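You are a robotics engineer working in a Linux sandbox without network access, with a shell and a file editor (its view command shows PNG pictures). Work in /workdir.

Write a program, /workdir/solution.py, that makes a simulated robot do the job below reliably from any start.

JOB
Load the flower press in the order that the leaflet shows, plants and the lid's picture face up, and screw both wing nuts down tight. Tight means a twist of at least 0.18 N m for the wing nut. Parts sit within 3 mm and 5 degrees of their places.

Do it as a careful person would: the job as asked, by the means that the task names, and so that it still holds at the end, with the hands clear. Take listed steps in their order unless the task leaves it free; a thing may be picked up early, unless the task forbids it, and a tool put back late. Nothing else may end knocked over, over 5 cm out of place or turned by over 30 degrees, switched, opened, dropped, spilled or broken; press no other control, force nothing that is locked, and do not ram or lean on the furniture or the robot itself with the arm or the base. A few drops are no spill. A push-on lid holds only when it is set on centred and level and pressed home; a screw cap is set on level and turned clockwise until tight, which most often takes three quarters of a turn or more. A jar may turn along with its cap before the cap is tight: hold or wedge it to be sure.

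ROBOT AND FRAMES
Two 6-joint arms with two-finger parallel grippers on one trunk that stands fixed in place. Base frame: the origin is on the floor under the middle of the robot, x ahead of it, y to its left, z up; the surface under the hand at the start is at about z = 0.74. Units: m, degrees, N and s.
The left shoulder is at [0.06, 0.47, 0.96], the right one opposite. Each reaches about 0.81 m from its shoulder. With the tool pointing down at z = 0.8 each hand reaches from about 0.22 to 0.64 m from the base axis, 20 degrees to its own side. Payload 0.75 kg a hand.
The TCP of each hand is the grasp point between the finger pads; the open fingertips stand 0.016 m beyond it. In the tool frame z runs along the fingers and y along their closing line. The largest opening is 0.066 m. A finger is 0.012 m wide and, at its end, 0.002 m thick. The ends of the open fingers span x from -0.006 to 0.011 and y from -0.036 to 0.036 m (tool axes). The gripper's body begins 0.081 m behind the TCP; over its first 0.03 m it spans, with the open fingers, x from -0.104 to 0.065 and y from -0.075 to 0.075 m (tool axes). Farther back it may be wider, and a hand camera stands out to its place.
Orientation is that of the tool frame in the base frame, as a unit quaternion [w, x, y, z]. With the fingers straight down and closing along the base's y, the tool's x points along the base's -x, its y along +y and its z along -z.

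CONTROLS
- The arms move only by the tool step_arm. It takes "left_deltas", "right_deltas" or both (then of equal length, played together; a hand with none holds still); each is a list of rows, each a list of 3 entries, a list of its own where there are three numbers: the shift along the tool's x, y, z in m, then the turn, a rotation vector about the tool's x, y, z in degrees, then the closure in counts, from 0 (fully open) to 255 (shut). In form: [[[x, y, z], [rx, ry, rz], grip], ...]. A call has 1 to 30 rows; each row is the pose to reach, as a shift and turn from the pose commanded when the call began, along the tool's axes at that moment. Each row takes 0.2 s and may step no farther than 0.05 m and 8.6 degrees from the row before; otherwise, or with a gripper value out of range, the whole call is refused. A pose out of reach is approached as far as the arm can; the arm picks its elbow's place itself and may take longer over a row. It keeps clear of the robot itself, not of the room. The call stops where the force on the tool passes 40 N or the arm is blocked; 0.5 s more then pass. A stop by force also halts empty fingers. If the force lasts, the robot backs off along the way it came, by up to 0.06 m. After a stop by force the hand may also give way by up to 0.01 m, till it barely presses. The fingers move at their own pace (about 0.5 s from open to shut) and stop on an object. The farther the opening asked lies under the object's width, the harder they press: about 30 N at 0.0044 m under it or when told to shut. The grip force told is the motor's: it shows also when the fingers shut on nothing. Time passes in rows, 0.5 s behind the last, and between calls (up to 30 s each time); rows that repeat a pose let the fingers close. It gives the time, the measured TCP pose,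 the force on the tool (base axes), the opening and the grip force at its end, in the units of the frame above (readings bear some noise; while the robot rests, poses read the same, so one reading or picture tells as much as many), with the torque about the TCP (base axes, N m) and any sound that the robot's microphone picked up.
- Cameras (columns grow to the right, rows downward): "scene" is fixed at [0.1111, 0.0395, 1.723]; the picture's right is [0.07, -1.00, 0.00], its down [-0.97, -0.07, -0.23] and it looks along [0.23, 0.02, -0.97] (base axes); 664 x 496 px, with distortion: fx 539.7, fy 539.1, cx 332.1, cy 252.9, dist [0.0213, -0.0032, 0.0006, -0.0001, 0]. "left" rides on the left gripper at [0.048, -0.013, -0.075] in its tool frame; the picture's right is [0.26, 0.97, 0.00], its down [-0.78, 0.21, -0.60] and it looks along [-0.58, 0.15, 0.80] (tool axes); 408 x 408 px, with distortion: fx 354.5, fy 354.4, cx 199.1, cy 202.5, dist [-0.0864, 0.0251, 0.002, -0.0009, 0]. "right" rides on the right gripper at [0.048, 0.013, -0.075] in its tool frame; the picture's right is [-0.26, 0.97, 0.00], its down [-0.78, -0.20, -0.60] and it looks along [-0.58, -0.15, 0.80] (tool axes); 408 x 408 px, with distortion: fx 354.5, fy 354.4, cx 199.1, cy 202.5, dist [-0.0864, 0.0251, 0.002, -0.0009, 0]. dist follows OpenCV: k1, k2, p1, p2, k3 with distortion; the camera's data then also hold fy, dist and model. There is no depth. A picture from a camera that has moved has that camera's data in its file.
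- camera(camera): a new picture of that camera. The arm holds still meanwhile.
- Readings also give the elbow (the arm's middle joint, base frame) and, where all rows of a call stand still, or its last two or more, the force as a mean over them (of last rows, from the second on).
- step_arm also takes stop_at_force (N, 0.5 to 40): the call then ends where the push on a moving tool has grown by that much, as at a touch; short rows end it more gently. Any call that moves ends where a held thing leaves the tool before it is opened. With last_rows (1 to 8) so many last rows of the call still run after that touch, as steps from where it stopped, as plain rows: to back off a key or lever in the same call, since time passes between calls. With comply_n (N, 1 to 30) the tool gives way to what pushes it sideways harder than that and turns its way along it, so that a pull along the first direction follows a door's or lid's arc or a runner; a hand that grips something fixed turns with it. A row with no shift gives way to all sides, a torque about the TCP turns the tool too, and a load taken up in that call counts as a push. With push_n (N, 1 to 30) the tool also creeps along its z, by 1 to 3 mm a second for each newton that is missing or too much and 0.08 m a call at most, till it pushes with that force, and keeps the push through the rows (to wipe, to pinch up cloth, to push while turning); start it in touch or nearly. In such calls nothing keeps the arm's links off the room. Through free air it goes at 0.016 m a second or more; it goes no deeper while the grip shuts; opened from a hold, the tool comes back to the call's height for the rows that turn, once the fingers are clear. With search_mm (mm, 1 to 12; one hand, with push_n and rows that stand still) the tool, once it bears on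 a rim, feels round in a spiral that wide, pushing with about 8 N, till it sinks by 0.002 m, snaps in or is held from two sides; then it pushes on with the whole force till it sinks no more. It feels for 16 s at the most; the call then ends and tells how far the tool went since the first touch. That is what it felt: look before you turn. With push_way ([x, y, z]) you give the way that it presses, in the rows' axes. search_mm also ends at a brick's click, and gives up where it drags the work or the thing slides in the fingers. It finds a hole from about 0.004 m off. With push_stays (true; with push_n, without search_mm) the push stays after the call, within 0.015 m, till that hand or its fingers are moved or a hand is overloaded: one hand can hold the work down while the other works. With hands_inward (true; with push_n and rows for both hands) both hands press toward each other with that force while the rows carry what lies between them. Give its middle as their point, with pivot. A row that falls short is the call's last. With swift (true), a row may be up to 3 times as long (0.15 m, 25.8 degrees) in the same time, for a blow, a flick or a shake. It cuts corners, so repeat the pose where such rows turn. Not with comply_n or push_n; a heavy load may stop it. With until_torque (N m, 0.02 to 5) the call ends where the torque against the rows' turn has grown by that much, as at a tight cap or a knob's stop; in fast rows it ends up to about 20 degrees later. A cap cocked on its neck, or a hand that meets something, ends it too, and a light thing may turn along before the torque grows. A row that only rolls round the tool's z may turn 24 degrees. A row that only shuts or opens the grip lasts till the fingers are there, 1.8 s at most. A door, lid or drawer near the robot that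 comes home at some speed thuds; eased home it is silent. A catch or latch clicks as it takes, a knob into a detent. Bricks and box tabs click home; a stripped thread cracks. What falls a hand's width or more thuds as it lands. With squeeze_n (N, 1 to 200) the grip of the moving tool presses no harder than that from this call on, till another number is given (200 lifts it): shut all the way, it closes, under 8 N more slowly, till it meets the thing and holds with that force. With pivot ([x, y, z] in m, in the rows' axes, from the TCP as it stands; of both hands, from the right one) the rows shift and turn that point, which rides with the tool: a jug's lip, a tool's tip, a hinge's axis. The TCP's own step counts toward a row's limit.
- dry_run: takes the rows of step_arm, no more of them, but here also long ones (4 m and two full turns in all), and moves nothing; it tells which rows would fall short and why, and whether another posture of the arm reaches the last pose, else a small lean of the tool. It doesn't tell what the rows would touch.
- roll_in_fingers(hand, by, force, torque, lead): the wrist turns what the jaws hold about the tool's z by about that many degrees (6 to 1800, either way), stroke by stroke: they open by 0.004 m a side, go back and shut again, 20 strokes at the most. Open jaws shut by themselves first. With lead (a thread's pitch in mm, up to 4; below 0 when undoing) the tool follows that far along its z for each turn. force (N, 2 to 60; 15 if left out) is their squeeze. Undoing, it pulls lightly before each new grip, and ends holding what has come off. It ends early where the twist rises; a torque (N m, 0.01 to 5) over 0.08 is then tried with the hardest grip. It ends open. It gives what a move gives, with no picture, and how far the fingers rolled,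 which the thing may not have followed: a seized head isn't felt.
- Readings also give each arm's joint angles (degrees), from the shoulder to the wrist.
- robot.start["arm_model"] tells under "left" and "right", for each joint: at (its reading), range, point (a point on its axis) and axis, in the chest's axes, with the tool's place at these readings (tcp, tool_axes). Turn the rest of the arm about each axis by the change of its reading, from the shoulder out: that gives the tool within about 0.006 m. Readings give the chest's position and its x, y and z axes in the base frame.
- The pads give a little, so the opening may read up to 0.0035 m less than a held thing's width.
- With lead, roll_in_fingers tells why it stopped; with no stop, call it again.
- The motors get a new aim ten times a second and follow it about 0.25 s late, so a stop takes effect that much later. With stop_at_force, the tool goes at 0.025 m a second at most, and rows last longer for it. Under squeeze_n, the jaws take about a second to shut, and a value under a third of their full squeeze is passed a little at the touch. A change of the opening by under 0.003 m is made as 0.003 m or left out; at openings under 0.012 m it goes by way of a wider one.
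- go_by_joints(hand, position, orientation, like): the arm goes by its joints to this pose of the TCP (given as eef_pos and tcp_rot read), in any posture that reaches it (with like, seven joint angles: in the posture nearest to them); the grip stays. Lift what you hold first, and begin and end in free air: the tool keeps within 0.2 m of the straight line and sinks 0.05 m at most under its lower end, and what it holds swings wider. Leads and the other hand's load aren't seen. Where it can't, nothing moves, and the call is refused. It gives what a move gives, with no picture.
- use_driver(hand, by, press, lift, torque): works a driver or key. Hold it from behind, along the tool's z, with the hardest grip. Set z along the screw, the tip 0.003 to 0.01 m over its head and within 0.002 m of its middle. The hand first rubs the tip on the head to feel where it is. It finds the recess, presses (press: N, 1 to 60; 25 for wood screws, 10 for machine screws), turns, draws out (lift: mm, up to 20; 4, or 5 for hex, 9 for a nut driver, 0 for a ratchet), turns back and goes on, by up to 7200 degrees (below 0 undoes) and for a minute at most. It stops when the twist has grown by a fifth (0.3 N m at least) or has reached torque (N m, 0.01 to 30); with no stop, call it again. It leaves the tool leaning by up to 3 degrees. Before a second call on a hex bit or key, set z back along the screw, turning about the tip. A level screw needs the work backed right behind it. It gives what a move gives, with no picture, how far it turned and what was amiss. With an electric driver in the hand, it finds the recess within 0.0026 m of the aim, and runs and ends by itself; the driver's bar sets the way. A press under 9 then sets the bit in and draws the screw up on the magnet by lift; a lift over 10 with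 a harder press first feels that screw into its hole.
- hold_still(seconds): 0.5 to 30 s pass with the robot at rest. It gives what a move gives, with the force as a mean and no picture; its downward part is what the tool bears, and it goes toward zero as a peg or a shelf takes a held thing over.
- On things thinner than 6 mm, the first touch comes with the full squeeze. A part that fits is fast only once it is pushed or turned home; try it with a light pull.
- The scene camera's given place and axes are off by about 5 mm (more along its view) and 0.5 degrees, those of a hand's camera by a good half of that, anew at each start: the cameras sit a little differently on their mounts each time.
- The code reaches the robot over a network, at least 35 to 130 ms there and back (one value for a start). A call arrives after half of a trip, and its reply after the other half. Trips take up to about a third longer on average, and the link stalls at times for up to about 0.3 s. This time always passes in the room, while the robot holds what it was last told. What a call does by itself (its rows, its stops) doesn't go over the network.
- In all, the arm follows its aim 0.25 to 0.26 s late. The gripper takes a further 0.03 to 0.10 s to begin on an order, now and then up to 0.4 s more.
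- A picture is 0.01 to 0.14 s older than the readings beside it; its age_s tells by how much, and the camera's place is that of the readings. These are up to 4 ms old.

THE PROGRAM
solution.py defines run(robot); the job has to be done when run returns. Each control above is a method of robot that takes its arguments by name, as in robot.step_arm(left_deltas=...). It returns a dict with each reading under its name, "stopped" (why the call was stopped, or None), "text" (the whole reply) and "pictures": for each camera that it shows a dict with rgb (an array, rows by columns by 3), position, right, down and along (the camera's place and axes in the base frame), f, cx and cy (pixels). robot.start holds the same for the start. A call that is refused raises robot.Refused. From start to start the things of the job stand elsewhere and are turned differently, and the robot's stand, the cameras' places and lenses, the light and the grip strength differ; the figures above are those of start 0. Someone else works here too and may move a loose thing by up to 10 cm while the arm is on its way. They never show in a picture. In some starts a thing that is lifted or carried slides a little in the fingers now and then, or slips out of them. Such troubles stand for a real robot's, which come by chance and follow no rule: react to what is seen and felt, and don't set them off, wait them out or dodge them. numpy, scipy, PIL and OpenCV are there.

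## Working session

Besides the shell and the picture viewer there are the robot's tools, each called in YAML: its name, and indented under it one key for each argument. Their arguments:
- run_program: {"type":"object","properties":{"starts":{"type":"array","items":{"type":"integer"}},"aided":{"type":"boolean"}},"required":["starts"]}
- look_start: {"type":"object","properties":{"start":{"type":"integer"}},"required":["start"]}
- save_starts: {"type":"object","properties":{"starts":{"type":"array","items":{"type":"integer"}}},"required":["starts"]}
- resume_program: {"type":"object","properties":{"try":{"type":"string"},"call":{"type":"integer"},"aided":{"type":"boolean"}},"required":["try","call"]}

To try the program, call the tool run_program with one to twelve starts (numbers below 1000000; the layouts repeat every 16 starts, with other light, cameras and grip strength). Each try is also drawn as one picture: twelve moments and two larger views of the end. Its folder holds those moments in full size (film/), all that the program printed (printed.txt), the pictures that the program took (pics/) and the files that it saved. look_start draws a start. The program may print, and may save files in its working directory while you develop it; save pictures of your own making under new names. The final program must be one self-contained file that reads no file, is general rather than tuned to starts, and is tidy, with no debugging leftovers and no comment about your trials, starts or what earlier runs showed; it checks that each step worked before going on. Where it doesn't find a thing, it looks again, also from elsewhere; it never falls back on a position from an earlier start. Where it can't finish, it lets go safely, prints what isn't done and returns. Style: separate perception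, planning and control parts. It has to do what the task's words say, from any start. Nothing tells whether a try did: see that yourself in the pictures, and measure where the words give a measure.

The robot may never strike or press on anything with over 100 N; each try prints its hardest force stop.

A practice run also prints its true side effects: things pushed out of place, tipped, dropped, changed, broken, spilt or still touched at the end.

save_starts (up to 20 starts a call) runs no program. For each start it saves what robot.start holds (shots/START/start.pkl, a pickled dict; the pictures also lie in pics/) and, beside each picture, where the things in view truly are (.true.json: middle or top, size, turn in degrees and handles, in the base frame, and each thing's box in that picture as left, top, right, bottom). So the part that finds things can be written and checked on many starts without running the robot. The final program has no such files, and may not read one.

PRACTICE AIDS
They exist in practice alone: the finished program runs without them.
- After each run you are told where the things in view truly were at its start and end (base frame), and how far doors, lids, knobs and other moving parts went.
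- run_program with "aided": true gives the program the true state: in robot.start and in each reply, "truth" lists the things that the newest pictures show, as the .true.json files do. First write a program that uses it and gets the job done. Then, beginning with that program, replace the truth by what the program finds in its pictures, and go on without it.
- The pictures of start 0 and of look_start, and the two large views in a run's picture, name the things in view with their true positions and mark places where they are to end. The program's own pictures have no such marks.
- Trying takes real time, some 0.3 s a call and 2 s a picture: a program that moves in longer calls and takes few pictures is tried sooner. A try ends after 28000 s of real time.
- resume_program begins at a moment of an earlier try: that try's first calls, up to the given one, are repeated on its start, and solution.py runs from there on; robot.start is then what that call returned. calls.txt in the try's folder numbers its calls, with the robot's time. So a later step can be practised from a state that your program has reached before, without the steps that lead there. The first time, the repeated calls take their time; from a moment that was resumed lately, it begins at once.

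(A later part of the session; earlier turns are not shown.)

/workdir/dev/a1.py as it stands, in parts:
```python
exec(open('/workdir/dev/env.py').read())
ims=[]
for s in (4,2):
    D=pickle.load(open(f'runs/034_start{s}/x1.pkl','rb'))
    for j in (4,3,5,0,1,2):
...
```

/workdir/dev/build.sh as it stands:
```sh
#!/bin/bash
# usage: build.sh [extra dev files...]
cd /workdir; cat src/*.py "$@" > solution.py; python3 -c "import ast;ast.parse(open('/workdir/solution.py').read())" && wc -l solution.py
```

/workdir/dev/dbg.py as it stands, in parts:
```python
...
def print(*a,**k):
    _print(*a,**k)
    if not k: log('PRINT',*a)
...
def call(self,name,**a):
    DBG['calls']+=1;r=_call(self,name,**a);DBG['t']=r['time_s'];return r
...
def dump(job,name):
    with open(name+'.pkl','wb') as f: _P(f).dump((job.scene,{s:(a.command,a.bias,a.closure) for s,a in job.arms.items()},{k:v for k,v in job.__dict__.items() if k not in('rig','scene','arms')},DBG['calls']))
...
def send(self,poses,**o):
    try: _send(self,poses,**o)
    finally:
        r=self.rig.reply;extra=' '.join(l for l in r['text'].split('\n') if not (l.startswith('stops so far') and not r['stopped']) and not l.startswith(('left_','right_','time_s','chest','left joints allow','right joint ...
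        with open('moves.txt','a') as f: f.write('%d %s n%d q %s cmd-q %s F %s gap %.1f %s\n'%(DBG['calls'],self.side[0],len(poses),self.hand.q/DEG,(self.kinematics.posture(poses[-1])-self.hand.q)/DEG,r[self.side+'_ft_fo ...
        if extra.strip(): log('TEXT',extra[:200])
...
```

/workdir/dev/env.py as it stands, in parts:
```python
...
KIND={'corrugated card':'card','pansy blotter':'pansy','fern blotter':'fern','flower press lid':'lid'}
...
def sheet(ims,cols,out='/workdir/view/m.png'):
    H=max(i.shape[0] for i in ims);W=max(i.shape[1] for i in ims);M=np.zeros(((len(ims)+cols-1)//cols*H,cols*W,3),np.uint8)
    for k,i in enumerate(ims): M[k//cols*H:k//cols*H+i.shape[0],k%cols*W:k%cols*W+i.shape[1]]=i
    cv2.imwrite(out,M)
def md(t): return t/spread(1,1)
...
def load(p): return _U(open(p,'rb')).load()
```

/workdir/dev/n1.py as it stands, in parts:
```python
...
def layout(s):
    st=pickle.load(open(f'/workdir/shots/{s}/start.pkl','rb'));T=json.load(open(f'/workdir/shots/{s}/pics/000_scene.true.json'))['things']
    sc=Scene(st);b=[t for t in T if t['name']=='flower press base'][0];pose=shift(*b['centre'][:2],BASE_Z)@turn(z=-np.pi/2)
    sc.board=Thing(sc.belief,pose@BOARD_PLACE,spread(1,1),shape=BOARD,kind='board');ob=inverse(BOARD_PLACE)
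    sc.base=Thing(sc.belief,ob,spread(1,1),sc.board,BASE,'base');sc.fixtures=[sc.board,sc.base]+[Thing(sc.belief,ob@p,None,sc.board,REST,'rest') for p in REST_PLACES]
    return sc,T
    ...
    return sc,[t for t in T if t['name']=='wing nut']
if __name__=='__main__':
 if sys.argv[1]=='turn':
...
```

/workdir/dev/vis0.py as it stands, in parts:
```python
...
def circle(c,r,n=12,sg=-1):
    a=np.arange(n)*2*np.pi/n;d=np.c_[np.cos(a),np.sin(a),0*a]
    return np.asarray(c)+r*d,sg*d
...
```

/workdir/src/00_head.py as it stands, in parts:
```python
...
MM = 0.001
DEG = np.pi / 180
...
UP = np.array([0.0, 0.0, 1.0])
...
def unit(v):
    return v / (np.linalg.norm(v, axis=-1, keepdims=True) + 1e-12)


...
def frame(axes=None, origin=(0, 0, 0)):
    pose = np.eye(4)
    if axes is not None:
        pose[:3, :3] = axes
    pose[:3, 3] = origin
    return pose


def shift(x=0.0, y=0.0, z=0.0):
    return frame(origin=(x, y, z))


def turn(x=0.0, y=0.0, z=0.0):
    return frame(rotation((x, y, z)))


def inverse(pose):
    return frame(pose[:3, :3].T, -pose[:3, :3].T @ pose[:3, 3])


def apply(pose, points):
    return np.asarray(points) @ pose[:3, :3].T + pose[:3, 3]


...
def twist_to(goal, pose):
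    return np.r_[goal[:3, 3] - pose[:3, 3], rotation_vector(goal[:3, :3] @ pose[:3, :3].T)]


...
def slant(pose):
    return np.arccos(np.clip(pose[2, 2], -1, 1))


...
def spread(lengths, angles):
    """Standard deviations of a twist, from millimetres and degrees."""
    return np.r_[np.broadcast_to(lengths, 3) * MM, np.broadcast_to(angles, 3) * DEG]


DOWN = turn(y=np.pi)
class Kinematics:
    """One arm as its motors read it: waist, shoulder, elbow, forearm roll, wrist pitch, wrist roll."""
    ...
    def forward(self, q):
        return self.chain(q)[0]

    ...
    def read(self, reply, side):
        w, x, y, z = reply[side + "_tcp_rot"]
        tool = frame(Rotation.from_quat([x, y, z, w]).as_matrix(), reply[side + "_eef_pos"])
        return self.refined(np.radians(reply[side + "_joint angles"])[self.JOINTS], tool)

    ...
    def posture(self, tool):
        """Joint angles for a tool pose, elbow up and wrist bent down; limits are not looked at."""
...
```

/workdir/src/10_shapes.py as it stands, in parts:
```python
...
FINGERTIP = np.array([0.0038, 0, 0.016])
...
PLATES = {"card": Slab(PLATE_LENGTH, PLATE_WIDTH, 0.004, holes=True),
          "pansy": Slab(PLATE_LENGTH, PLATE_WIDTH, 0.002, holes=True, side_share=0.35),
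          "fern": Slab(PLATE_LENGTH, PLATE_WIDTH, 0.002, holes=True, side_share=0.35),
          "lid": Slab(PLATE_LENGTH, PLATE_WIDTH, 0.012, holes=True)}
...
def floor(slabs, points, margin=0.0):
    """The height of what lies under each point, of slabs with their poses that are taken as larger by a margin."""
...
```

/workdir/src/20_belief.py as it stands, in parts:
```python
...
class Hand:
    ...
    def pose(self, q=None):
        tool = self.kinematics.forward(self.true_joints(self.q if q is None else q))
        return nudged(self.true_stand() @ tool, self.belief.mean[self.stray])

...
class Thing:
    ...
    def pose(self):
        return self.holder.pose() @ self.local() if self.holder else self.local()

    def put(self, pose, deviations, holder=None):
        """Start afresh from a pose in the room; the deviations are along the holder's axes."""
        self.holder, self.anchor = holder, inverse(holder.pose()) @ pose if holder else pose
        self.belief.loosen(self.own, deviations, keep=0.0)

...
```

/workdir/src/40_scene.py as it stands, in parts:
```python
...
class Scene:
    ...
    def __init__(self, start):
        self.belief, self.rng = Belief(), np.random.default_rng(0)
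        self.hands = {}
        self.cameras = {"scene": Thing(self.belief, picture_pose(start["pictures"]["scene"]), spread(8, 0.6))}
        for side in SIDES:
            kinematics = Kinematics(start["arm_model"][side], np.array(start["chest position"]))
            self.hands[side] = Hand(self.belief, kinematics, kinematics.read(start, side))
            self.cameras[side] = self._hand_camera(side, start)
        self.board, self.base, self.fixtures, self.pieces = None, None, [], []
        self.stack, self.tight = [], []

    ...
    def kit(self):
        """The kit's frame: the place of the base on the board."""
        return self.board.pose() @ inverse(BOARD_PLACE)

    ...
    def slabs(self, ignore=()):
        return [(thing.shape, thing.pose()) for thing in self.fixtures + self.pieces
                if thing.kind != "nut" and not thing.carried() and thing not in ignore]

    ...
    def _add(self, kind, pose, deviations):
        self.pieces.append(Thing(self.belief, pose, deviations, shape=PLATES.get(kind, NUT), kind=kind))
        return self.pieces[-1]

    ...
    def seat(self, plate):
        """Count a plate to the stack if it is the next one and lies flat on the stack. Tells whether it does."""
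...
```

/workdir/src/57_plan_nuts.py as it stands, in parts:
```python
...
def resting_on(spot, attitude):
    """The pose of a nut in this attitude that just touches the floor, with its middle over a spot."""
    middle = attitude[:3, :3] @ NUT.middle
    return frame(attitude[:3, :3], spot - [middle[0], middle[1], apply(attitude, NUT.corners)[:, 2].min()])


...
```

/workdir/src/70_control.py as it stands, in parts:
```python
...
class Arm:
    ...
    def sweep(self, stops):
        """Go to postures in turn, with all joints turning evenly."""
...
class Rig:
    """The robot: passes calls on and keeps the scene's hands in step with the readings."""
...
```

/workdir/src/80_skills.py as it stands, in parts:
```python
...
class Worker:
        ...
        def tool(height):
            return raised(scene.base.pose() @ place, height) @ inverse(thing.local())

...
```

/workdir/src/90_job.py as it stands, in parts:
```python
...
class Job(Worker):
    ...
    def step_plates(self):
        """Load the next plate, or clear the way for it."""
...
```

```bash
cd /workdir; cat runs/035_start4/printed.txt | cut -c1-300; cat > dev/a2.py <<'E'
exec(open('/workdir/dev/env.py').read())
st=pickle.load(open('shots/4/start.pkl','rb'));K=Kinematics(st['arm_model']['left'],np.array(st['chest position']))
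D=pickle.load(open(f'runs/035_start4/x1.pkl','rb'));ims=[]
for j in (0,4,5):
    R=[d for d in D if d[0]==j];c=np.array([md(twist_to(r[1],R[0][1]))[j] for r in R]);q=np.array([r[2]-R[0][2] for r in R])/DEG;F=np.array([r[3] for r in R]);Q=np.array([r[4] for r in R])
    for name,y in ((('elbow',q[:,2]),('pitch',q[:,4]),('Fx',F[:,0])) if j<5 else (('roll',q[:,5]),('pitch',q[:,4]),('fore',q[:,3]))):
        im=np.full((330,420,3),255,np.uint8)
        P=lambda a,b:(int(10+400*(a-c.min())/np.ptp(c)),int(310-280*(b-y.min())/np.ptp(y)))
        for k in range(len(R)):
            cv2.circle(im,P(c[k],y[k]),2,(0,0,255) if k<40 else (0,160,0) if k<80 else (255,0,0),-1)
            if k: cv2.line(im,P(c[k-1],y[k-1]),P(c[k],y[k]),(160,160,160))
        cv2.putText(im,f'axis{j} span {np.ptp(c):.1f}: {name} span {np.ptp(y):.2f}',(10,15),0,.5,(0,0,0));ims.append(im)
sheet(ims,3)
E
python3 dev/a2.py
```

```text
time_s: 319.2
left_eef_pos: [0.692, 0.4731, 0.8396]
left_tcp_rot: [0.126, -0.005, 0.992, 0.0]
left_ft_force: [-0.9, -0.2, 0.2]
left_mean force: [-1.73, -0.26, 0.17]
left_ft_torque: [-0.04, 0.0, 0.04]
left_finger_gap: 0.066
left_grasp_force: 0.0
left_joint angles: [-0.3, 57.4, 0.0, 40.0, 0.0, 68.2, 0.2]
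left_elbow: [0.345, 0.471, 1.0719]
right_eef_pos: [0.3592, -0.2131, 1.0514]
right_tcp_rot: [-0.009, -0.002, 1.0, -0.006]
right_ft_force: [0.3, -0.2, 0.5]
right_mean force: [-0.19, 0.02, 0.12]
right_ft_torque: [0.0, 0.0, -0.02]
right_finger_gap: 0.066
right_grasp_force: 0.1
right_joint angles: [40.6, 7.6, 0.0, 82.1, 0.2, 91.5, 40.3]
right_elbow: [0.1352, -0.4061, 1.249]
left joints allow a turn about the tool's z of: [170.0, -170.0]
chest position: [-0.0, 0.0, 0.9601]
chest axes: [[1.0, 0.0, 0.0], [0.0, 1.0, 0.0], [0.0, 0.0, 1.0]]
```

View /workdir/view/m.png

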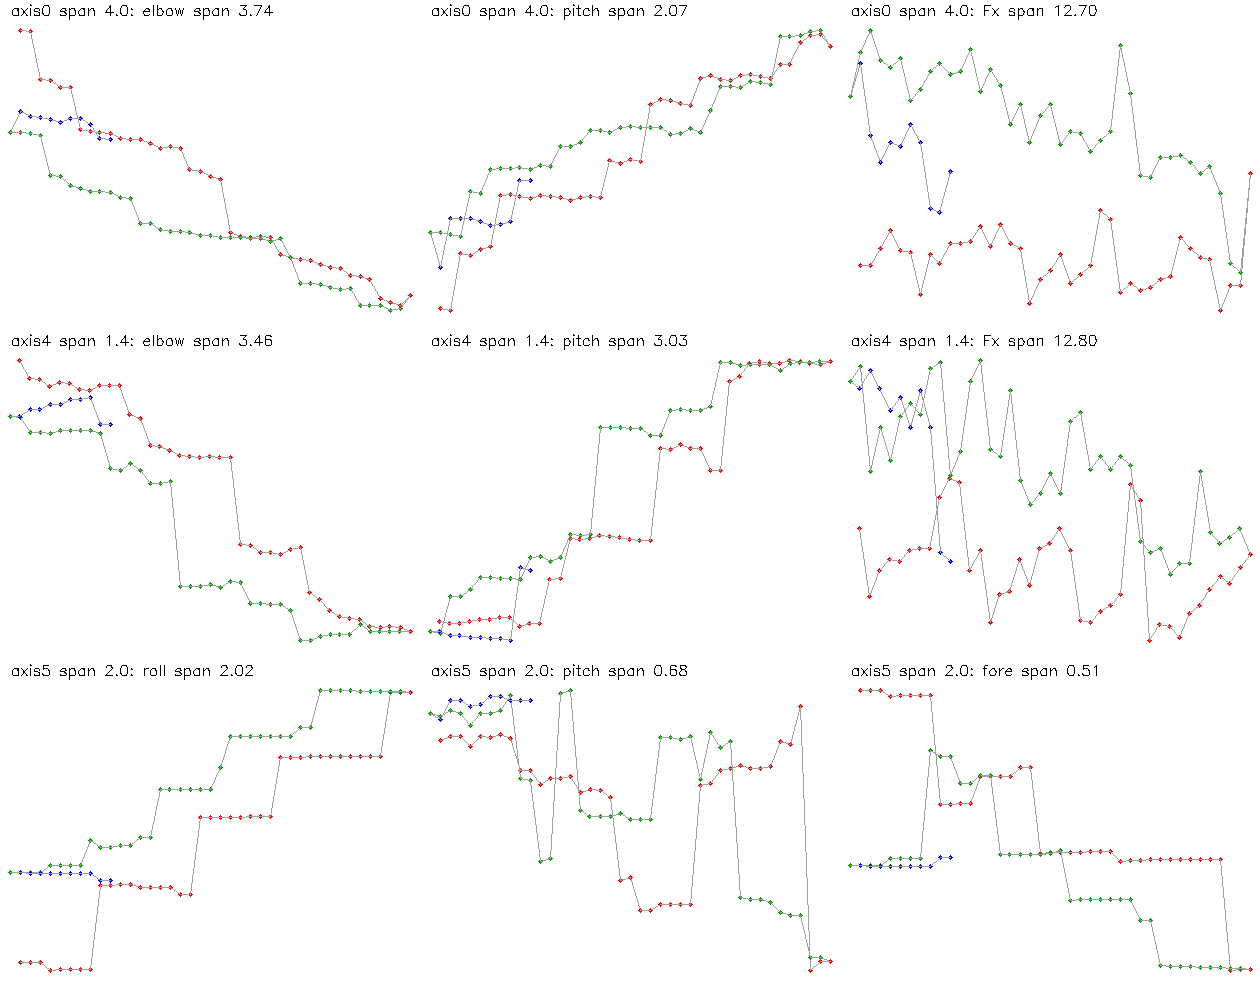

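```bash
cd /workdir; cat > dev/x1.py <<'E'


def run(robot):
    import pickle
    rig=Rig(robot);arm=rig.arms['left'];K=arm.kinematics;out=[]
    q0=np.radians([30,56,46,31.5,66,-71.5])
    arm.sweep([q0]);arm.sweep([q0])
    qc=K.posture(arm.command)
    for j,st in ((4,.06),(3,.06),(5,.08),(0,.06),(1,.12),(2,.1)):
        for k,d in enumerate([1]*16+[-1]*24+[1]*16):
            qc[j]+=d*st*DEG
            P=K.forward(qc);x,y,z,w=Rotation.from_matrix(P[:3,:3]).as_quat()
            r=rig.call('go_by_joints',hand='left',position=P[:3,3].tolist(),orientation=[w,x,y,z],like=np.insert(qc/DEG,2,0).tolist())
            if k<2 and j==4: print(r['text'][:900])
            out.append((0,j,qc.copy(),arm.hand.q.copy(),None,rig.reply['left_ft_force']))
    pickle.dump(out,open('x1.pkl','wb'))
E
dev/build.sh dev/x1.py; sed -i 's/034_start/036_start/; s/for s in (4,2)/for s in (4,)/' dev/a1.py
```

```text
2476 solution.py
```

run_program:
  starts: [4]
  aided: true

```text
start 4: the program ran to its end; ended at 263 s after 339 calls; force stops 0; side effects: none; picture: runs/036_start4/film.png
truly, at the start (base frame, m): flower press base middle [0.555, 0.055, 0.769], turned -90.0 degrees; corrugated card middle [0.38, 0.17, 0.757], turned -89.0 degrees; pansy blotter middle [0.38, -0.06, 0.756], turned -91.0 degrees; corrugated card middle [0.468, 0.17, 0.757], turned -91.0 degrees; fern blotter middle [0.468, -0.06, 0.756], turned -89.0 degrees; corrugated card middle [0.64, 0.17, 0.757], turned -88.0 degrees; flower press lid middle [0.429, -0.068, 0.763], turned 93.0 degrees; wing nut middle [0.563, 0.256, 0.753], turned 86.0 degrees; wing nut middle [0.537, -0.142, 0.753], turned 125.0 degrees; flower press board middle [0.505, 0.055, 0.747], turned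 -90.0 degrees
truly, at the end (base frame, m): flower press base middle [0.555, 0.055, 0.769], turned -90.0 degrees; corrugated card middle [0.38, 0.17, 0.757], turned -89.0 degrees; pansy blotter middle [0.38, -0.06, 0.756], turned -91.0 degrees; corrugated card middle [0.468, 0.17, 0.757], turned -91.0 degrees; fern blotter middle [0.468, -0.06, 0.756], turned -89.0 degrees; corrugated card middle [0.64, 0.17, 0.757], turned -88.0 degrees; flower press lid middle [0.429, -0.068, 0.763], turned 93.0 degrees; wing nut middle [0.563, 0.256, 0.753], turned 86.0 degrees; wing nut middle [0.537, -0.142, 0.753], turned 125.0 degrees; flower press board middle [0.505, 0.055, 0.747], turned -90.0 degrees; flower press leaflet middle [0.79, 0.055, 0.873], turned -90.0 degrees
time_s: 9.1
left_eef_pos: [0.548, 0.0808, 0.8361]
left_tcp_rot: [0.174, 0.69, 0.672, -0.206]
left_ft_force: [0.7, -0.9, 1.0]
left_ft_torque: [-0.01, 0.03, 0.02]
left_finger_gap: 0.066
left_grasp_force: 0.1
left_joint angles: [29.9, 56.3, 0.0, 47.1, 31.2, 66.0, -71.9]
left_elbow: [0.3049, 0.329, 1.0772]
right_eef_pos: [0.3591, -0.2133, 1.0521]
right_tcp_rot: [-0.009, -0.002, 1.0, -0.007]
right_ft_force: [0.0, 0.6, -1.2]
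right_ft_torque: [-0.05, 0.03, 0.0]
right_finger_gap: 0.066
right_grasp_force: 0.1
right_joint angles: [40.6, 7.6, 0.0, 81.9, 0.1, 91.8, 40.4]
right_elbow: [0.1352, -0.4061, 1.249]
chest position: [-0.0, 0.0, 0.9601]
chest axes: [[1.0, 0.0, 0.0], [0.0, 1.0, 0.0], [0.0, 0.0, 1.0]]
time_s: 9.9
left_eef_pos: [0.5479, 0.081, 0.8356]
left_tcp_rot: [0.173, 0.69, 0.672, -0.206]
left_ft_force: [1.2, -0.7, 0.5]
left_ft_torque: [-0.01, -0.04, 0.0]
left_finger_gap: 0.066
left_grasp_force: 0.0
left_joint angles: [29.9, 56.4, 0.0, 47.2, 31.1, 66.0, -71.9]
left_elbow: [0.3049, 0.329, 1.0772]
right_eef_pos: [0.3592, -0.2133, 1.0522]
right_tcp_rot: [-0.009, -0.002, 1.0, -0.007]
right_ft_force: [-0.7, -0.1, -0.4]
right_ft_torque: [-0.03, 0.0, -0.03]
right_finger_gap: 0.066
right_grasp_force: 0.1
right_joint angles: [40.6, 7.6, 0.0, 81.9, 0.1, 91.8, 40.4]
right_elbow: [0.1352, -0.4061, 1.249]
chest position: [-0.0, 0.0, 0.9601]
chest axes: [[1.0, 0.0, 0.0], [0.0, 1.0, 0.0], [0.0, 0.0, 1.0]]
```

```bash
cd /workdir; python3 dev/a1.py
```

```text
4 4 others moved [0.25 0.63 0.45 0.41 1.34 0.15]
4 3 others moved [0.08 0.15 0.35 1.35 0.92 0.35]
4 5 others moved [0.05 0.1  0.41 0.6  0.9  1.68]
4 0 others moved [0.67 0.11 0.26 0.19 0.64 0.44]
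4 1 others moved [0.27 1.27 0.53 0.46 1.02 0.34]
4 2 others moved [0.08 0.38 2.25 0.4  0.95 0.34]
```

View /workdir/view/m.png

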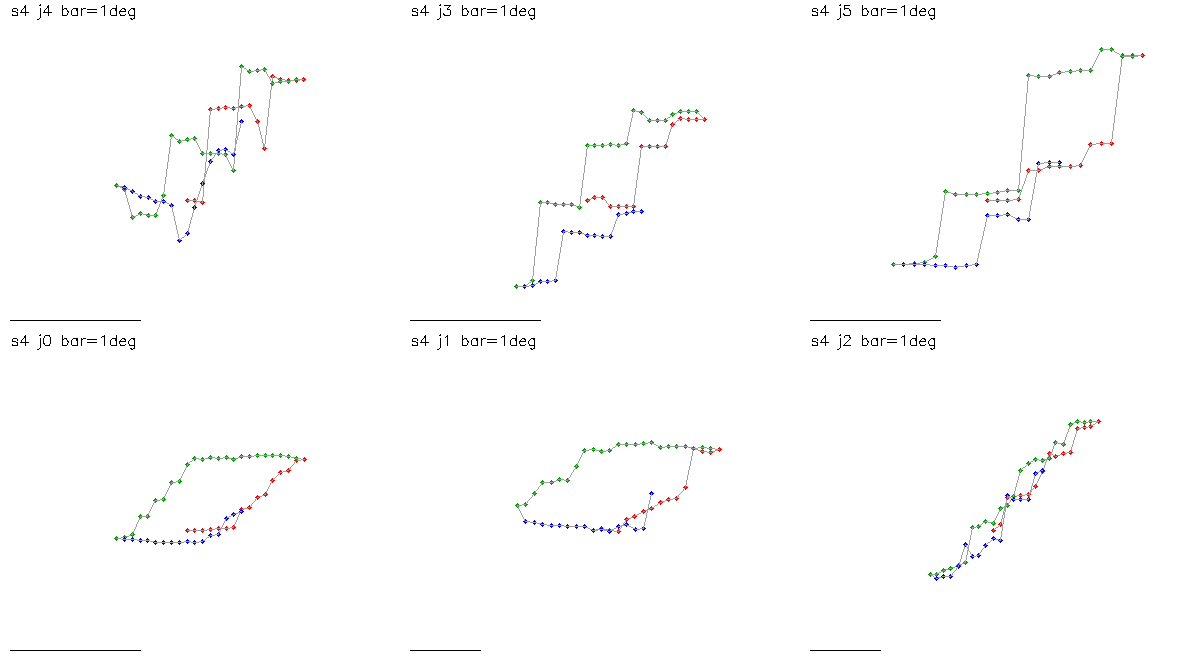

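```bash
cd /workdir; cat > dev/x1.py <<'E'


def run(robot):
    import pickle
    rig=Rig(robot);arm=rig.arms['left'];K=arm.kinematics;out=[];rng=np.random.default_rng(1)
    for pi,q0 in enumerate([np.radians([30,56,46,31.5,66,-71.5]),np.radians([30,40,72,0,68,-60])]):
        arm.sweep([q0]);arm.sweep([q0]);G=arm.command.copy()
        o=unit((G[:3,3]-K.shoulder)*[1,1,0]);t=np.cross(UP,o);a=.005*o+.009*t
        H=lambda *h:[x*MM*UP for x in h]
        pre=lambda h,a:[a+h*MM*UP]*2+[.4*a+h*MM*UP]+[h*MM*UP]
        D=[H(12)+pre(16,a)+H(12,7,3,1,0,0),H(15,15,10,5,0,0),H(15,15,0,0),H(12,12,10,8,6,4,2,0,0),
           pre(16,a)+H(16,0,0),pre(16,a)+H(11,5.5,0,0),pre(16,.009*t)+H(11,5.5,0,0),pre(16,.009*t-.005*o)+H(11,5.5,0,0),
           pre(20,.009*t)[:3]+[h*MM*(UP+.3*o) for h in (20,16,12,8,4,0,0)],pre(20,.009*t)[:3]+[h*MM*(UP-.3*o) for h in (20,16,12,8,4,0,0)]]
        for di,d in enumerate(D):
            for k in range(13):
                off=np.r_[rng.uniform(-1,1,2)*MM,0];g=frame(origin=off)@G
                arm.send([frame(origin=x)@g for x in d])
                e=twist_to(K.forward(arm.hand.q),g)
                if k: out.append((pi,di,np.r_[e[:3]@o,e[:3]@t,e[2:]]/spread(1,1)))
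    for pi in (0,1):
        for di in range(len(D)):
            e=np.array([x[2] for x in out if x[:2]==(pi,di)]);print(pi,di,'mean',e.mean(0).round(2),'sd',e.std(0).round(2))
E
dev/build.sh dev/x1.py
```

```text
2482 solution.py
```

run_program:
  starts: [4,2]
  aided: true

```text
start 4: the program ran to its end; ended at 579 s after 265 calls; force stops 0; side effects: none; picture: runs/037_start4/film.png
truly, at the start (base frame, m): flower press base middle [0.555, 0.055, 0.769], turned -90.0 degrees; corrugated card middle [0.38, 0.17, 0.757], turned -89.0 degrees; pansy blotter middle [0.38, -0.06, 0.756], turned -91.0 degrees; corrugated card middle [0.468, 0.17, 0.757], turned -91.0 degrees; fern blotter middle [0.468, -0.06, 0.756], turned -89.0 degrees; corrugated card middle [0.64, 0.17, 0.757], turned -88.0 degrees; flower press lid middle [0.429, -0.068, 0.763], turned 93.0 degrees; wing nut middle [0.563, 0.256, 0.753], turned 86.0 degrees; wing nut middle [0.537, -0.142, 0.753], turned 125.0 degrees; flower press board middle [0.505, 0.055, 0.747], turned -90.0 degrees
truly, at the end (base frame, m): flower press base middle [0.555, 0.055, 0.769], turned -90.0 degrees; corrugated card middle [0.38, 0.17, 0.757], turned -89.0 degrees; pansy blotter middle [0.38, -0.06, 0.756], turned -91.0 degrees; corrugated card middle [0.468, 0.17, 0.757], turned -91.0 degrees; fern blotter middle [0.468, -0.06, 0.756], turned -89.0 degrees; corrugated card middle [0.64, 0.17, 0.757], turned -88.0 degrees; flower press lid middle [0.429, -0.068, 0.763], turned 93.0 degrees; wing nut middle [0.563, 0.256, 0.753], turned 86.0 degrees; wing nut middle [0.537, -0.142, 0.753], turned 125.0 degrees; flower press board middle [0.505, 0.055, 0.747], turned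 -90.0 degrees; flower press leaflet middle [0.79, 0.055, 0.873], turned -90.0 degrees
0 0 mean [ 1.28  2.24 -2.28 -0.2   0.48  0.48] sd [0.42 0.23 1.11 0.06 0.09 0.03]
0 1 mean [ 1.81  1.3   1.39 -0.35  0.19  0.34] sd [0.65 0.75 2.03 0.09 0.16 0.07]
0 2 mean [ 1.82  0.35  1.87 -0.37  0.16  0.28] sd [0.56 0.87 1.55 0.09 0.15 0.1 ]
0 3 mean [ 1.27 -0.22  0.91 -0.32  0.28  0.24] sd [0.6  0.66 1.46 0.07 0.11 0.08]
0 4 mean [ 1.67  2.44 -1.55 -0.25  0.39  0.49] sd [0.68 0.41 1.69 0.08 0.13 0.04]
0 5 mean [ 1.37  2.49 -1.36 -0.23  0.41  0.48] sd [0.6  0.4  1.7  0.08 0.13 0.04]
0 6 mean [ 2.04  2.37  2.59 -0.41  0.08  0.47] sd [0.69 0.43 1.88 0.08 0.17 0.03]
0 7 mean [ 1.81  2.38  4.47 -0.46 -0.    0.47] sd [0.63 0.39 0.63 0.05 0.06 0.04]
0 8 mean [ 1.38  1.54 -0.61 -0.3   0.29  0.38] sd [0.63 0.48 1.93 0.1  0.16 0.05]
0 9 mean [-1.27  2.07  0.1  -0.1   0.6   0.48] sd [0.4  0.4  0.52 0.02 0.05 0.03]
1 0 mean [ 2.38  1.05  4.22 -0.8  -0.17 -0.2 ] sd [0.37 0.21 1.09 0.06 0.1  0.03]
1 1 mean [ 2.17  0.23  3.72 -0.8  -0.08 -0.19] sd [0.49 0.69 0.98 0.06 0.1  0.03]
1 2 mean [ 1.6  -0.53  2.79 -0.73  0.03 -0.23] sd [0.65 0.71 1.1  0.06 0.09 0.02]
1 3 mean [ 1.62 -1.3   2.75 -0.75  0.02 -0.25] sd [0.41 0.49 0.56 0.04 0.05 0.01]
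1 4 mean [ 2.15  1.49  3.19 -0.8  -0.07 -0.18] sd [0.42 0.51 0.86 0.05 0.08 0.02]
1 5 mean [ 2.02  1.08  3.46 -0.81 -0.11 -0.19] sd [0.51 0.6  0.9  0.05 0.09 0.03]
1 6 mean [ 2.47  1.26  4.24 -0.84 -0.15 -0.19] sd [0.5  0.43 0.74 0.05 0.09 0.03]
1 7 mean [ 2.09  1.57  4.33 -0.81 -0.13 -0.2 ] sd [0.49 0.43 0.55 0.06 0.1  0.02]
1 8 mean [ 2.71  0.99  5.03 -0.89 -0.25 -0.21] sd [0.36 0.21 0.39 0.03 0.04 0.02]
1 9 mean [-1.04  1.12  2.08 -0.57  0.32 -0.17] sd [0.59 0.29 0.48 0.04 0.09 0.02]

start 2: the program ran to its end; ended at 577 s after 265 calls; force stops 0; side effects: none; picture: runs/037_start2/film.png
truly, at the start (base frame, m): flower press base middle [0.505, 0.055, 0.769], turned -90.0 degrees; corrugated card middle [0.33, 0.17, 0.757], turned -89.0 degrees; pansy blotter middle [0.33, -0.06, 0.756], turned -91.0 degrees; corrugated card middle [0.418, 0.17, 0.757], turned -91.0 degrees; fern blotter middle [0.418, -0.06, 0.756], turned -89.0 degrees; corrugated card middle [0.59, 0.17, 0.757], turned -89.0 degrees; flower press lid middle [0.59, -0.06, 0.761], turned -91.0 degrees; wing nut middle [0.421, 0.308, 0.747], turned 55.0 degrees; wing nut middle [0.478, -0.185, 0.747], turned -142.0 degrees; flower press board middle [0.455, 0.055, 0.747], turned -90.0 degrees
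truly, at the end (base frame, m): flower press base middle [0.505, 0.055, 0.769], turned -90.0 degrees; corrugated card middle [0.33, 0.17, 0.757], turned -89.0 degrees; pansy blotter middle [0.33, -0.06, 0.756], turned -91.0 degrees; corrugated card middle [0.418, 0.17, 0.757], turned -91.0 degrees; fern blotter middle [0.418, -0.06, 0.756], turned -89.0 degrees; corrugated card middle [0.59, 0.17, 0.757], turned -89.0 degrees; flower press lid middle [0.59, -0.06, 0.761], turned -91.0 degrees; wing nut middle [0.421, 0.308, 0.747], turned 55.0 degrees; wing nut middle [0.478, -0.185, 0.747], turned -142.0 degrees; flower press board middle [0.455, 0.055, 0.747], turned -90.0 degrees; flower press leaflet middle [0.74, 0.055, 0.873], turned -90.0 degrees; giraffe leaflet middle [0.939, 0.28, 0.873], turned -90.0 degrees
0 0 mean [ 0.61  2.8  -4.86  0.11  0.68  0.29] sd [0.41 0.16 1.32 0.07 0.11 0.06]
0 1 mean [ 1.9   1.37  1.15 -0.12  0.22  0.22] sd [0.61 0.73 2.2  0.1  0.18 0.07]
0 2 mean [ 2.2   0.78  2.23 -0.18  0.11  0.12] sd [0.44 0.84 1.81 0.06 0.11 0.08]
0 3 mean [ 1.16  0.52  0.3  -0.05  0.34  0.13] sd [0.37 0.48 1.85 0.08 0.13 0.06]
0 4 mean [ 0.73  3.21 -3.27  0.08  0.56  0.36] sd [0.61 0.35 1.33 0.07 0.11 0.03]
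0 5 mean [ 0.37  3.03 -4.56  0.13  0.66  0.36] sd [0.49 0.42 1.39 0.07 0.1  0.05]
0 6 mean [ 1.44  2.87  1.03 -0.12  0.21  0.38] sd [0.56 0.28 2.26 0.1  0.18 0.03]
0 7 mean [ 1.52  3.09  4.36 -0.23  0.01  0.34] sd [0.38 0.21 0.84 0.06 0.12 0.05]
0 8 mean [ 0.57  2.11 -3.19  0.05  0.52  0.28] sd [0.45 0.31 1.41 0.07 0.13 0.04]
0 9 mean [-1.63  2.69 -0.2   0.12  0.63  0.36] sd [0.27 0.28 0.27 0.02 0.05 0.02]
1 0 mean [ 1.92  1.17  2.98 -0.76  0.13  0.18] sd [0.48 0.26 1.54 0.07 0.13 0.02]
1 1 mean [ 1.63  0.67  2.94 -0.71  0.14  0.18] sd [0.57 0.64 1.08 0.06 0.1  0.02]
1 2 mean [ 1.71  0.12  3.2  -0.72  0.08  0.1 ] sd [0.36 0.57 0.99 0.05 0.1  0.02]
1 3 mean [ 1.26 -0.43  2.57 -0.66  0.18  0.05] sd [0.48 0.48 0.66 0.04 0.08 0.01]
1 4 mean [ 1.85  2.    3.18 -0.71  0.09  0.17] sd [0.51 0.36 0.86 0.05 0.08 0.02]
1 5 mean [ 2.01  1.73  3.75 -0.75  0.01  0.14] sd [0.36 0.3  0.88 0.05 0.08 0.03]
1 6 mean [ 2.29  1.47  4.19 -0.76 -0.01  0.15] sd [0.39 0.32 0.68 0.04 0.06 0.04]
1 7 mean [ 1.84  1.68  4.63 -0.76  0.    0.15] sd [0.39 0.25 0.42 0.05 0.07 0.03]
1 8 mean [ 2.44  1.55  5.   -0.83 -0.11  0.17] sd [0.34 0.31 0.57 0.02 0.03 0.01]
1 9 mean [-1.54  1.52  1.89 -0.48  0.47  0.12] sd [0.58 0.28 0.43 0.06 0.11 0.04]
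```

```bash
cd /workdir; cat > dev/x1.py <<'E'


def run(robot):
    import pickle
    rig=Rig(robot);arm=rig.arms['left'];K=arm.kinematics;out=[];rng=np.random.default_rng(1)
    P=[[30,56,46,31.5,66,-71.5],[30,40,72,0,68,-60],[35,54,50,0,76,-55],[33,42,66,-20,55,-45],[42,46,58,26,60,100]]
    which=int(abs(robot.start['left_eef_pos'][0]*1e4))%5
    for pi,q0 in enumerate(np.radians(P)):
        arm.sweep([q0]);arm.sweep([q0]);G=arm.command.copy()
        o=unit((G[:3,3]-K.shoulder)*[1,1,0]);t=np.cross(UP,o)
        D=[(.3,0,4),(.3,.15,4),(.45,.15,4),(.15,.15,4),(.3,.15,2.5),(-.3,.15,4)]
        for di,(ro,ta,sp) in enumerate(D):
            line=UP-ro*o+ta*t;top=20*MM*line
            d=[top+.007*t]*2+[top+.002*t]+[h*MM*line for h in np.arange(20,-.1,-sp)]+[0*UP]
            for k in range(8):
                off=np.r_[rng.uniform(-1,1,2)*MM,0];g=frame(origin=off)@G
                arm.send([frame(origin=x)@g for x in d]);p1=K.forward(arm.hand.q)
                e=twist_to(p1,g)
                arm.send([frame(origin=-h*MM*line)@g for h in (2,4,4)]);e2=twist_to(K.forward(arm.hand.q),p1)
                e2[:3]+=e2[2]*(UP-line)
                if k: out.append((pi,di,np.r_[e[:3]@o,e[:3]@t,e[2],e2[:3]@o,e2[:3]@t,e2[2]]/MM))
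    pickle.dump(out,open('x1.pkl','wb'))
E
dev/build.sh dev/x1.py
```

```text
2482 solution.py
```

run_program:
  starts: [4,2,1]
  aided: true

```text
start 4: the program ran to its end; ended at 944 s after 492 calls; force stops 0; side effects: none; picture: runs/038_start4/film.png
truly, at the start (base frame, m): flower press base middle [0.555, 0.055, 0.769], turned -90.0 degrees; corrugated card middle [0.38, 0.17, 0.757], turned -89.0 degrees; pansy blotter middle [0.38, -0.06, 0.756], turned -91.0 degrees; corrugated card middle [0.468, 0.17, 0.757], turned -91.0 degrees; fern blotter middle [0.468, -0.06, 0.756], turned -89.0 degrees; corrugated card middle [0.64, 0.17, 0.757], turned -88.0 degrees; flower press lid middle [0.429, -0.068, 0.763], turned 93.0 degrees; wing nut middle [0.563, 0.256, 0.753], turned 86.0 degrees; wing nut middle [0.537, -0.142, 0.753], turned 125.0 degrees; flower press board middle [0.505, 0.055, 0.747], turned -90.0 degrees
truly, at the end (base frame, m): flower press base middle [0.555, 0.055, 0.769], turned -90.0 degrees; corrugated card middle [0.38, 0.17, 0.757], turned -89.0 degrees; pansy blotter middle [0.38, -0.06, 0.756], turned -91.0 degrees; corrugated card middle [0.468, 0.17, 0.757], turned -91.0 degrees; fern blotter middle [0.468, -0.06, 0.756], turned -89.0 degrees; corrugated card middle [0.64, 0.17, 0.757], turned -88.0 degrees; flower press lid middle [0.429, -0.068, 0.763], turned 93.0 degrees; wing nut middle [0.563, 0.256, 0.753], turned 86.0 degrees; wing nut middle [0.537, -0.142, 0.753], turned 125.0 degrees; flower press board middle [0.505, 0.055, 0.747], turned -90.0 degrees; flower press leaflet middle [0.79, 0.055, 0.873], turned -90.0 degrees

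start 2: the program ran to its end; ended at 941 s after 492 calls; force stops 0; side effects: none; picture: runs/038_start2/film.png
truly, at the start (base frame, m): flower press base middle [0.505, 0.055, 0.769], turned -90.0 degrees; corrugated card middle [0.33, 0.17, 0.757], turned -89.0 degrees; pansy blotter middle [0.33, -0.06, 0.756], turned -91.0 degrees; corrugated card middle [0.418, 0.17, 0.757], turned -91.0 degrees; fern blotter middle [0.418, -0.06, 0.756], turned -89.0 degrees; corrugated card middle [0.59, 0.17, 0.757], turned -89.0 degrees; flower press lid middle [0.59, -0.06, 0.761], turned -91.0 degrees; wing nut middle [0.421, 0.308, 0.747], turned 55.0 degrees; wing nut middle [0.478, -0.185, 0.747], turned -142.0 degrees; flower press board middle [0.455, 0.055, 0.747], turned -90.0 degrees
truly, at the end (base frame, m): flower press base middle [0.505, 0.055, 0.769], turned -90.0 degrees; corrugated card middle [0.33, 0.17, 0.757], turned -89.0 degrees; pansy blotter middle [0.33, -0.06, 0.756], turned -91.0 degrees; corrugated card middle [0.418, 0.17, 0.757], turned -91.0 degrees; fern blotter middle [0.418, -0.06, 0.756], turned -89.0 degrees; corrugated card middle [0.59, 0.17, 0.757], turned -89.0 degrees; flower press lid middle [0.59, -0.06, 0.761], turned -91.0 degrees; wing nut middle [0.421, 0.308, 0.747], turned 55.0 degrees; wing nut middle [0.478, -0.185, 0.747], turned -142.0 degrees; flower press board middle [0.455, 0.055, 0.747], turned -90.0 degrees; flower press leaflet middle [0.74, 0.055, 0.873], turned -90.0 degrees

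start 1: the program ran to its end; ended at 965 s after 492 calls; force stops 0; side effects: none; picture: runs/038_start1/film.png
truly, at the start (base frame, m): flower press base middle [0.505, 0.155, 0.769], turned -90.0 degrees; corrugated card middle [0.33, 0.27, 0.757], turned -89.0 degrees; pansy blotter middle [0.33, 0.04, 0.756], turned -91.0 degrees; corrugated card middle [0.418, 0.27, 0.757], turned -91.0 degrees; fern blotter middle [0.418, 0.04, 0.756], turned -89.0 degrees; corrugated card middle [0.59, 0.27, 0.757], turned -89.0 degrees; flower press lid middle [0.59, 0.04, 0.761], turned -91.0 degrees; wing nut middle [0.429, 0.397, 0.747], turned -40.0 degrees; wing nut middle [0.495, 0.001, 0.753], turned -77.0 degrees; flower press board middle [0.455, 0.155, 0.747], turned -90.0 degrees; flower press leaflet middle [0.74, 0.155, 0.873], turned -90.0 degrees
truly, at the end (base frame, m): flower press base middle [0.505, 0.155, 0.769], turned -90.0 degrees; corrugated card middle [0.33, 0.27, 0.757], turned -89.0 degrees; pansy blotter middle [0.33, 0.04, 0.756], turned -91.0 degrees; corrugated card middle [0.418, 0.27, 0.757], turned -91.0 degrees; fern blotter middle [0.418, 0.04, 0.756], turned -89.0 degrees; corrugated card middle [0.59, 0.27, 0.757], turned -89.0 degrees; flower press lid middle [0.59, 0.04, 0.761], turned -91.0 degrees; wing nut middle [0.429, 0.397, 0.747], turned -40.0 degrees; wing nut middle [0.495, 0.001, 0.753], turned -77.0 degrees; flower press board middle [0.455, 0.155, 0.747], turned -90.0 degrees; flower press leaflet middle [0.74, 0.155, 0.873], turned -90.0 degrees
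```

```bash
cd /workdir; cat > dev/a3.py <<'E'
import pickle,glob,numpy as np,sys
np.set_printoptions(precision=2,suppress=True,linewidth=200,floatmode='fixed',sign=' ')
R=[pickle.load(open(f,'rb')) for f in glob.glob(f'/workdir/runs/{sys.argv[1]}_start*/x1.pkl')]
keys=sorted({x[:2] for x in R[0]});tot={}
for k in keys:
    E=[np.array([x[2] for x in r if x[:2]==k]) for r in R];sd=np.sqrt(np.mean([e.var(0,ddof=1) for e in E],0));m=np.vstack(E).mean(0)
    rms=np.sqrt((np.vstack(E)[:,3:5]**2).mean(0));tot.setdefault(k[1],[]).append(np.r_[sd[:3],rms])
    print(k,'hover sd',sd[:3],'cont mean',m[3:],'sd',sd[3:])
for d,v in tot.items(): print(d,np.sqrt((np.array(v)**2).mean(0)))
E
python3 dev/a3.py 038
```

```text
(0, 0) hover sd [ 0.46  0.43  0.24] cont mean [ 0.04 -0.04 -4.01] sd [ 0.49  0.26  0.50]
(0, 1) hover sd [ 0.46  0.35  0.35] cont mean [ 0.12  0.19 -3.93] sd [ 0.56  0.35  0.47]
(0, 2) hover sd [ 0.30  0.28  0.26] cont mean [ 0.11  0.38 -3.89] sd [ 0.79  0.38  0.39]
(0, 3) hover sd [ 0.65  0.30  1.31] cont mean [-0.55 -0.05 -4.61] sd [ 0.58  0.39  1.15]
(0, 4) hover sd [ 0.27  0.31  0.43] cont mean [-0.12  0.19 -3.97] sd [ 0.35  0.43  0.57]
(0, 5) hover sd [ 0.64  0.29  1.90] cont mean [-0.18  0.07 -4.82] sd [ 0.32  0.23  1.50]
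(1, 0) hover sd [ 0.33  0.34  0.46] cont mean [-0.27 -0.21 -4.62] sd [ 0.49  0.22  0.70]
(1, 1) hover sd [ 0.48  0.37  0.64] cont mean [-0.14  0.25 -4.15] sd [ 0.54  0.36  0.77]
(1, 2) hover sd [ 0.40  0.46  0.46] cont mean [ 0.21 -0.21 -3.99] sd [ 0.60  0.45  0.48]
(1, 3) hover sd [ 1.06  0.39  1.14] cont mean [-0.05  0.02 -4.22] sd [ 0.49  0.48  0.69]
(1, 4) hover sd [ 0.45  0.30  0.61] cont mean [-0.28 -0.09 -4.27] sd [ 0.62  0.49  0.80]
(1, 5) hover sd [ 0.56  0.25  1.78] cont mean [-0.07 -0.11 -3.38] sd [ 0.45  0.24  0.87]
(2, 0) hover sd [ 0.42  0.27  0.28] cont mean [ 0.07 -0.13 -3.85] sd [ 0.57  0.11  0.33]
(2, 1) hover sd [ 0.45  0.36  0.33] cont mean [ 0.37  0.06 -3.73] sd [ 0.49  0.35  0.45]
(2, 2) hover sd [ 0.48  0.44  0.35] cont mean [ 0.23  0.12 -4.05] sd [ 0.69  0.41  0.35]
(2, 3) hover sd [ 0.92  0.48  1.21] cont mean [-0.48  0.21 -4.57] sd [ 0.75  0.43  1.04]
(2, 4) hover sd [ 0.44  0.32  0.41] cont mean [-0.05 -0.06 -3.95] sd [ 0.65  0.34  0.58]
(2, 5) hover sd [ 0.55  0.45  1.83] cont mean [ 0.11  0.17 -4.47] sd [ 0.29  0.41  1.09]
(3, 0) hover sd [ 0.38  0.27  0.50] cont mean [-0.20 -0.18 -4.46] sd [ 0.50  0.13  0.62]
(3, 1) hover sd [ 0.36  0.51  0.44] cont mean [-0.04  0.02 -4.10] sd [ 0.46  0.55  0.62]
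(3, 2) hover sd [ 0.39  0.28  0.40] cont mean [-0.07  0.10 -4.05] sd [ 0.45  0.24  0.46]
(3, 3) hover sd [ 0.58  0.45  1.16] cont mean [ 0.15  0.05 -4.00] sd [ 0.56  0.54  1.06]
(3, 4) hover sd [ 0.34  0.42  0.52] cont mean [-0.02 -0.02 -4.00] sd [ 0.53  0.39  0.76]
(3, 5) hover sd [ 0.60  0.31  1.36] cont mean [-0.07  0.06 -3.80] sd [ 0.35  0.53  0.91]
(4, 0) hover sd [ 0.37  0.25  0.81] cont mean [-0.17 -0.08 -4.29] sd [ 0.46  0.18  0.78]
(4, 1) hover sd [ 0.68  0.34  1.07] cont mean [-0.43  0.19 -4.30] sd [ 0.59  0.30  0.80]
(4, 2) hover sd [ 0.48  0.42  0.29] cont mean [ 0.19 -0.01 -3.86] sd [ 0.62  0.49  0.49]
(4, 3) hover sd [ 0.39  0.43  0.70] cont mean [ 0.15 -0.07 -3.98] sd [ 0.49  0.45  1.05]
(4, 4) hover sd [ 0.63  0.38  0.83] cont mean [-0.12 -0.05 -4.08] sd [ 0.45  0.35  0.61]
(4, 5) hover sd [ 0.47  0.36  2.05] cont mean [ 0.28 -0.14 -4.38] sd [ 0.23  0.54  0.63]
0 [ 0.39  0.32  0.50  0.56  0.24]
1 [ 0.50  0.39  0.63  0.58  0.43]
2 [ 0.41  0.38  0.36  0.64  0.47]
3 [ 0.76  0.41  1.13  0.65  0.46]
4 [ 0.44  0.35  0.58  0.57  0.41]
5 [ 0.57  0.34  1.80  0.38  0.42]
```

```bash
cd /workdir; cat > dev/p1.py <<'E'
exec(open('/workdir/dev/n1.py').read().split("if __name__")[0])
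def true_pose(t,kind,hint=None):
    sh=PLATES[kind];P=shift(*t['centre'])@turn(z=t['yaw']*DEG)
    return P@shift(z=sh.thickness/2)
def full(s,err=(0,0,0)):
    sc,T=layout(s)
    for t in T:
        k=KIND.get(t['name'])
        if k:
            P=true_pose(t,k)
            if t['tilt']>3:
                P=shift(*t['centre'])@turn(z=t['yaw']*DEG)@TILT.get((s,k),turn(y=-t['tilt']*DEG))@shift(z=PLATES[k].thickness/2)
            sc._add(k,P,spread(1,1))
        if t['name']=='wing nut':
            c=np.array(t['centre']);sc._add('nut',resting_on(np.r_[c[:2],floor(sc.slabs(sc.pieces),c[None])[0]],turn(z=t['yaw']*DEG)@turn(x=t['tilt']*DEG)),spread(1,1))
    for h in sc.hands.values(): sc.belief.mean[h.stand[:3]]=err
    return sc
TILT={}
def gs(sc,g,p):
    h=sc.hands[g.side];e=lambda P:(h.posture(P@g.tool,-1)[2])/DEG
    return '%s l%.0f x%.0f d%.0f e%.0f/%.0f c%.1f'%(g.side[0],slant(g.tool@DOWN)/DEG,apply(g.tool,FINGERTIP)[0]/MM,-apply(g.tool,FINGERTIP)[2]/MM,e(p),e(g.goal),g.cost)
class Fake(Job):
    def __init__(self,sc): self.scene=sc;self.out=[];self.examined=set()
    def load(self,g,p):
        self.out.append('%s[%s]'%(p.kind,gs(self.scene,g,p.pose())));p.put(g.goal,spread(1,1));assert self.scene.seat(p)
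    def take(self,p,g): self.out.append('aside %s[%s]->%s'%(p.kind,gs(self.scene,g,p.pose()) if p.kind!='nut' else '',((inverse(self.scene.kit())@g.goal)[:3,3]/MM).round().astype(int)))
    def set_down(self,p,g): p.put(g.goal,spread(1,1))
    def survey(self,*a): pass
    def examine(self,n): pass
def sim(sc):
    j=Fake(sc);t0=time.time()
    try:
        for _ in range(16):
            if len(sc.stack)<6: j.step_plates()
    except Trouble as e: j.out.append('!!! %s'%e)
    return ' '.join(j.out)+' %.0fs'%(time.time()-t0)
if __name__=='__main__':
    for s in map(int,sys.argv[1:]): print(s,sim(full(s)),flush=True)
E
(python3 dev/p1.py 0 1 2 3 4 5 6 > /tmp/a.txt 2>&1 &); python3 dev/p1.py 7 12 14 15 8 13 2>&1; sleep 20; cat /tmp/a.txt
```

```text
7 card[l l8 x-15 d7 e105/61 c1.4] aside lid[l l0 x0 d10 e51/98 c0.9]->[-115  -87    9] pansy[l l8 x-15 d5 e75/61 c1.4] card[l l8 x-15 d7 e123/61 c1.4] fern[l l8 x-15 d5 e53/61 c1.5] card[l l8 x-15 d7 e52/61 c1.6] lid[l l8 x0 d9 e103/56 c1.4] 16s
12 card[l l8 x-15 d7 e101/53 c1.6] aside lid[l l40 x-15 d6 e45/115 c3.5]->[-115  -87    9] pansy[l l16 x-15 d4 e75/62 c1.6] card[l l8 x-15 d7 e119/53 c1.7] fern[l l16 x-15 d4 e54/62 c1.8] card[l l16 x-15 d6 e55/62 c1.8] lid[l l16 x0 d8 e104/58 c1.6] 16s
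14 card[l l0 x0 d8 e79/87 c0.8] pansy[l l0 x0 d6 e97/87 c0.7] card[l l0 x0 d8 e122/87 c0.8] fern[l l0 x0 d6 e82/87 c0.7] card[l l8 x0 d7 e135/81 c0.8] lid[l l16 x15 d8 e41/72 c2.1] 14s
15 card[l l8 x0 d7 e102/61 c1.3] aside lid[l l0 x0 d10 e75/99 c0.8]->[-115  -87    9] pansy[l l8 x0 d5 e87/61 c1.2] card[l l8 x0 d7 e122/61 c1.3] fern[l l8 x0 d5 e65/61 c1.3] card[l l8 x-15 d7 e38/64 c2.0] lid[l l8 x0 d9 e102/61 c1.3] 17s
8 card[l l8 x0 d7 e104/60 c1.3] pansy[l l8 x0 d5 e82/60 c1.3] card[l l8 x0 d7 e122/60 c1.3] !!! the fern is out of reach 7s
13 card[l l16 x-15 d6 e102/55 c1.9] pansy[l l16 x-15 d4 e78/55 c1.9] card[l l16 x-15 d6 e120/55 c2.0] fern[l l16 x-15 d4 e59/55 c2.0] card[l l16 x-15 d6 e47/55 c2.2] lid[r l40 x15 d6 e119/44 c4.9] 9s
0 card[l l0 x0 d8 e109/65 c1.0] aside lid[l l0 x0 d10 e68/109 c0.8]->[-115  -87    9] pansy[l l8 x0 d5 e78/73 c1.0] card[l l0 x0 d8 e124/65 c1.0] fern[l l8 x0 d5 e62/73 c1.1] card[l l8 x0 d7 e70/73 c1.0] lid[l l0 x0 d10 e109/65 c1.0] 18s
1 card[l l0 x0 d8 e106/62 c1.1] pansy[l l8 x0 d5 e85/69 c1.1] card[l l0 x0 d8 e123/62 c1.1] fern[l l8 x0 d5 e65/69 c1.1] card[l l8 x0 d7 e57/69 c1.2] lid[l l40 x-60 d0 e44/93 c11.3] 11s
2 card[l l16 x-15 d6 e102/55 c1.9] pansy[l l16 x-15 d4 e68/55 c1.9] card[l l16 x-15 d6 e120/55 c2.0] fern[l l24 x-15 d4 e56/63 c2.2] card[l l16 x-15 d6 e47/55 c2.2] lid[r l40 x30 d6 e45/52 c5.5] 8s
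3 card[l l0 x0 d8 e109/65 c1.0] pansy[l l8 x0 d5 e78/73 c1.0] card[l l0 x0 d8 e124/65 c1.0] fern[l l8 x0 d5 e62/73 c1.1] card[l l8 x0 d7 e69/73 c1.0] lid[l l40 x-30 d6 e48/98 c4.3] 12s
4 card[l l24 x-30 d6 e95/45 c3.3] aside lid[l l24 x0 d8 e43/92 c2.2]->[-115  -87    9] pansy[l l24 x-30 d4 e71/45 c3.3] card[l l24 x-30 d6 e116/45 c3.3] fern[l l32 x-15 d3 e49/49 c3.5] !!! the card is out of reach 12s
5 card[l l0 x0 d8 e116/77 c0.8] pansy[l l0 x0 d6 e84/77 c0.8] card[l l0 x0 d8 e72/77 c0.9] !!! the fern is out of reach 10s
6 card[l l0 x0 d8 e111/73 c0.9] pansy[l l0 x0 d6 e90/73 c0.9] card[l l0 x0 d8 e129/73 c0.9] fern[l l0 x0 d6 e71/73 c0.9] card[l l0 x0 d8 e60/73 c1.0] lid[l l40 x-15 d6 e45/93 c3.5] 12s
```

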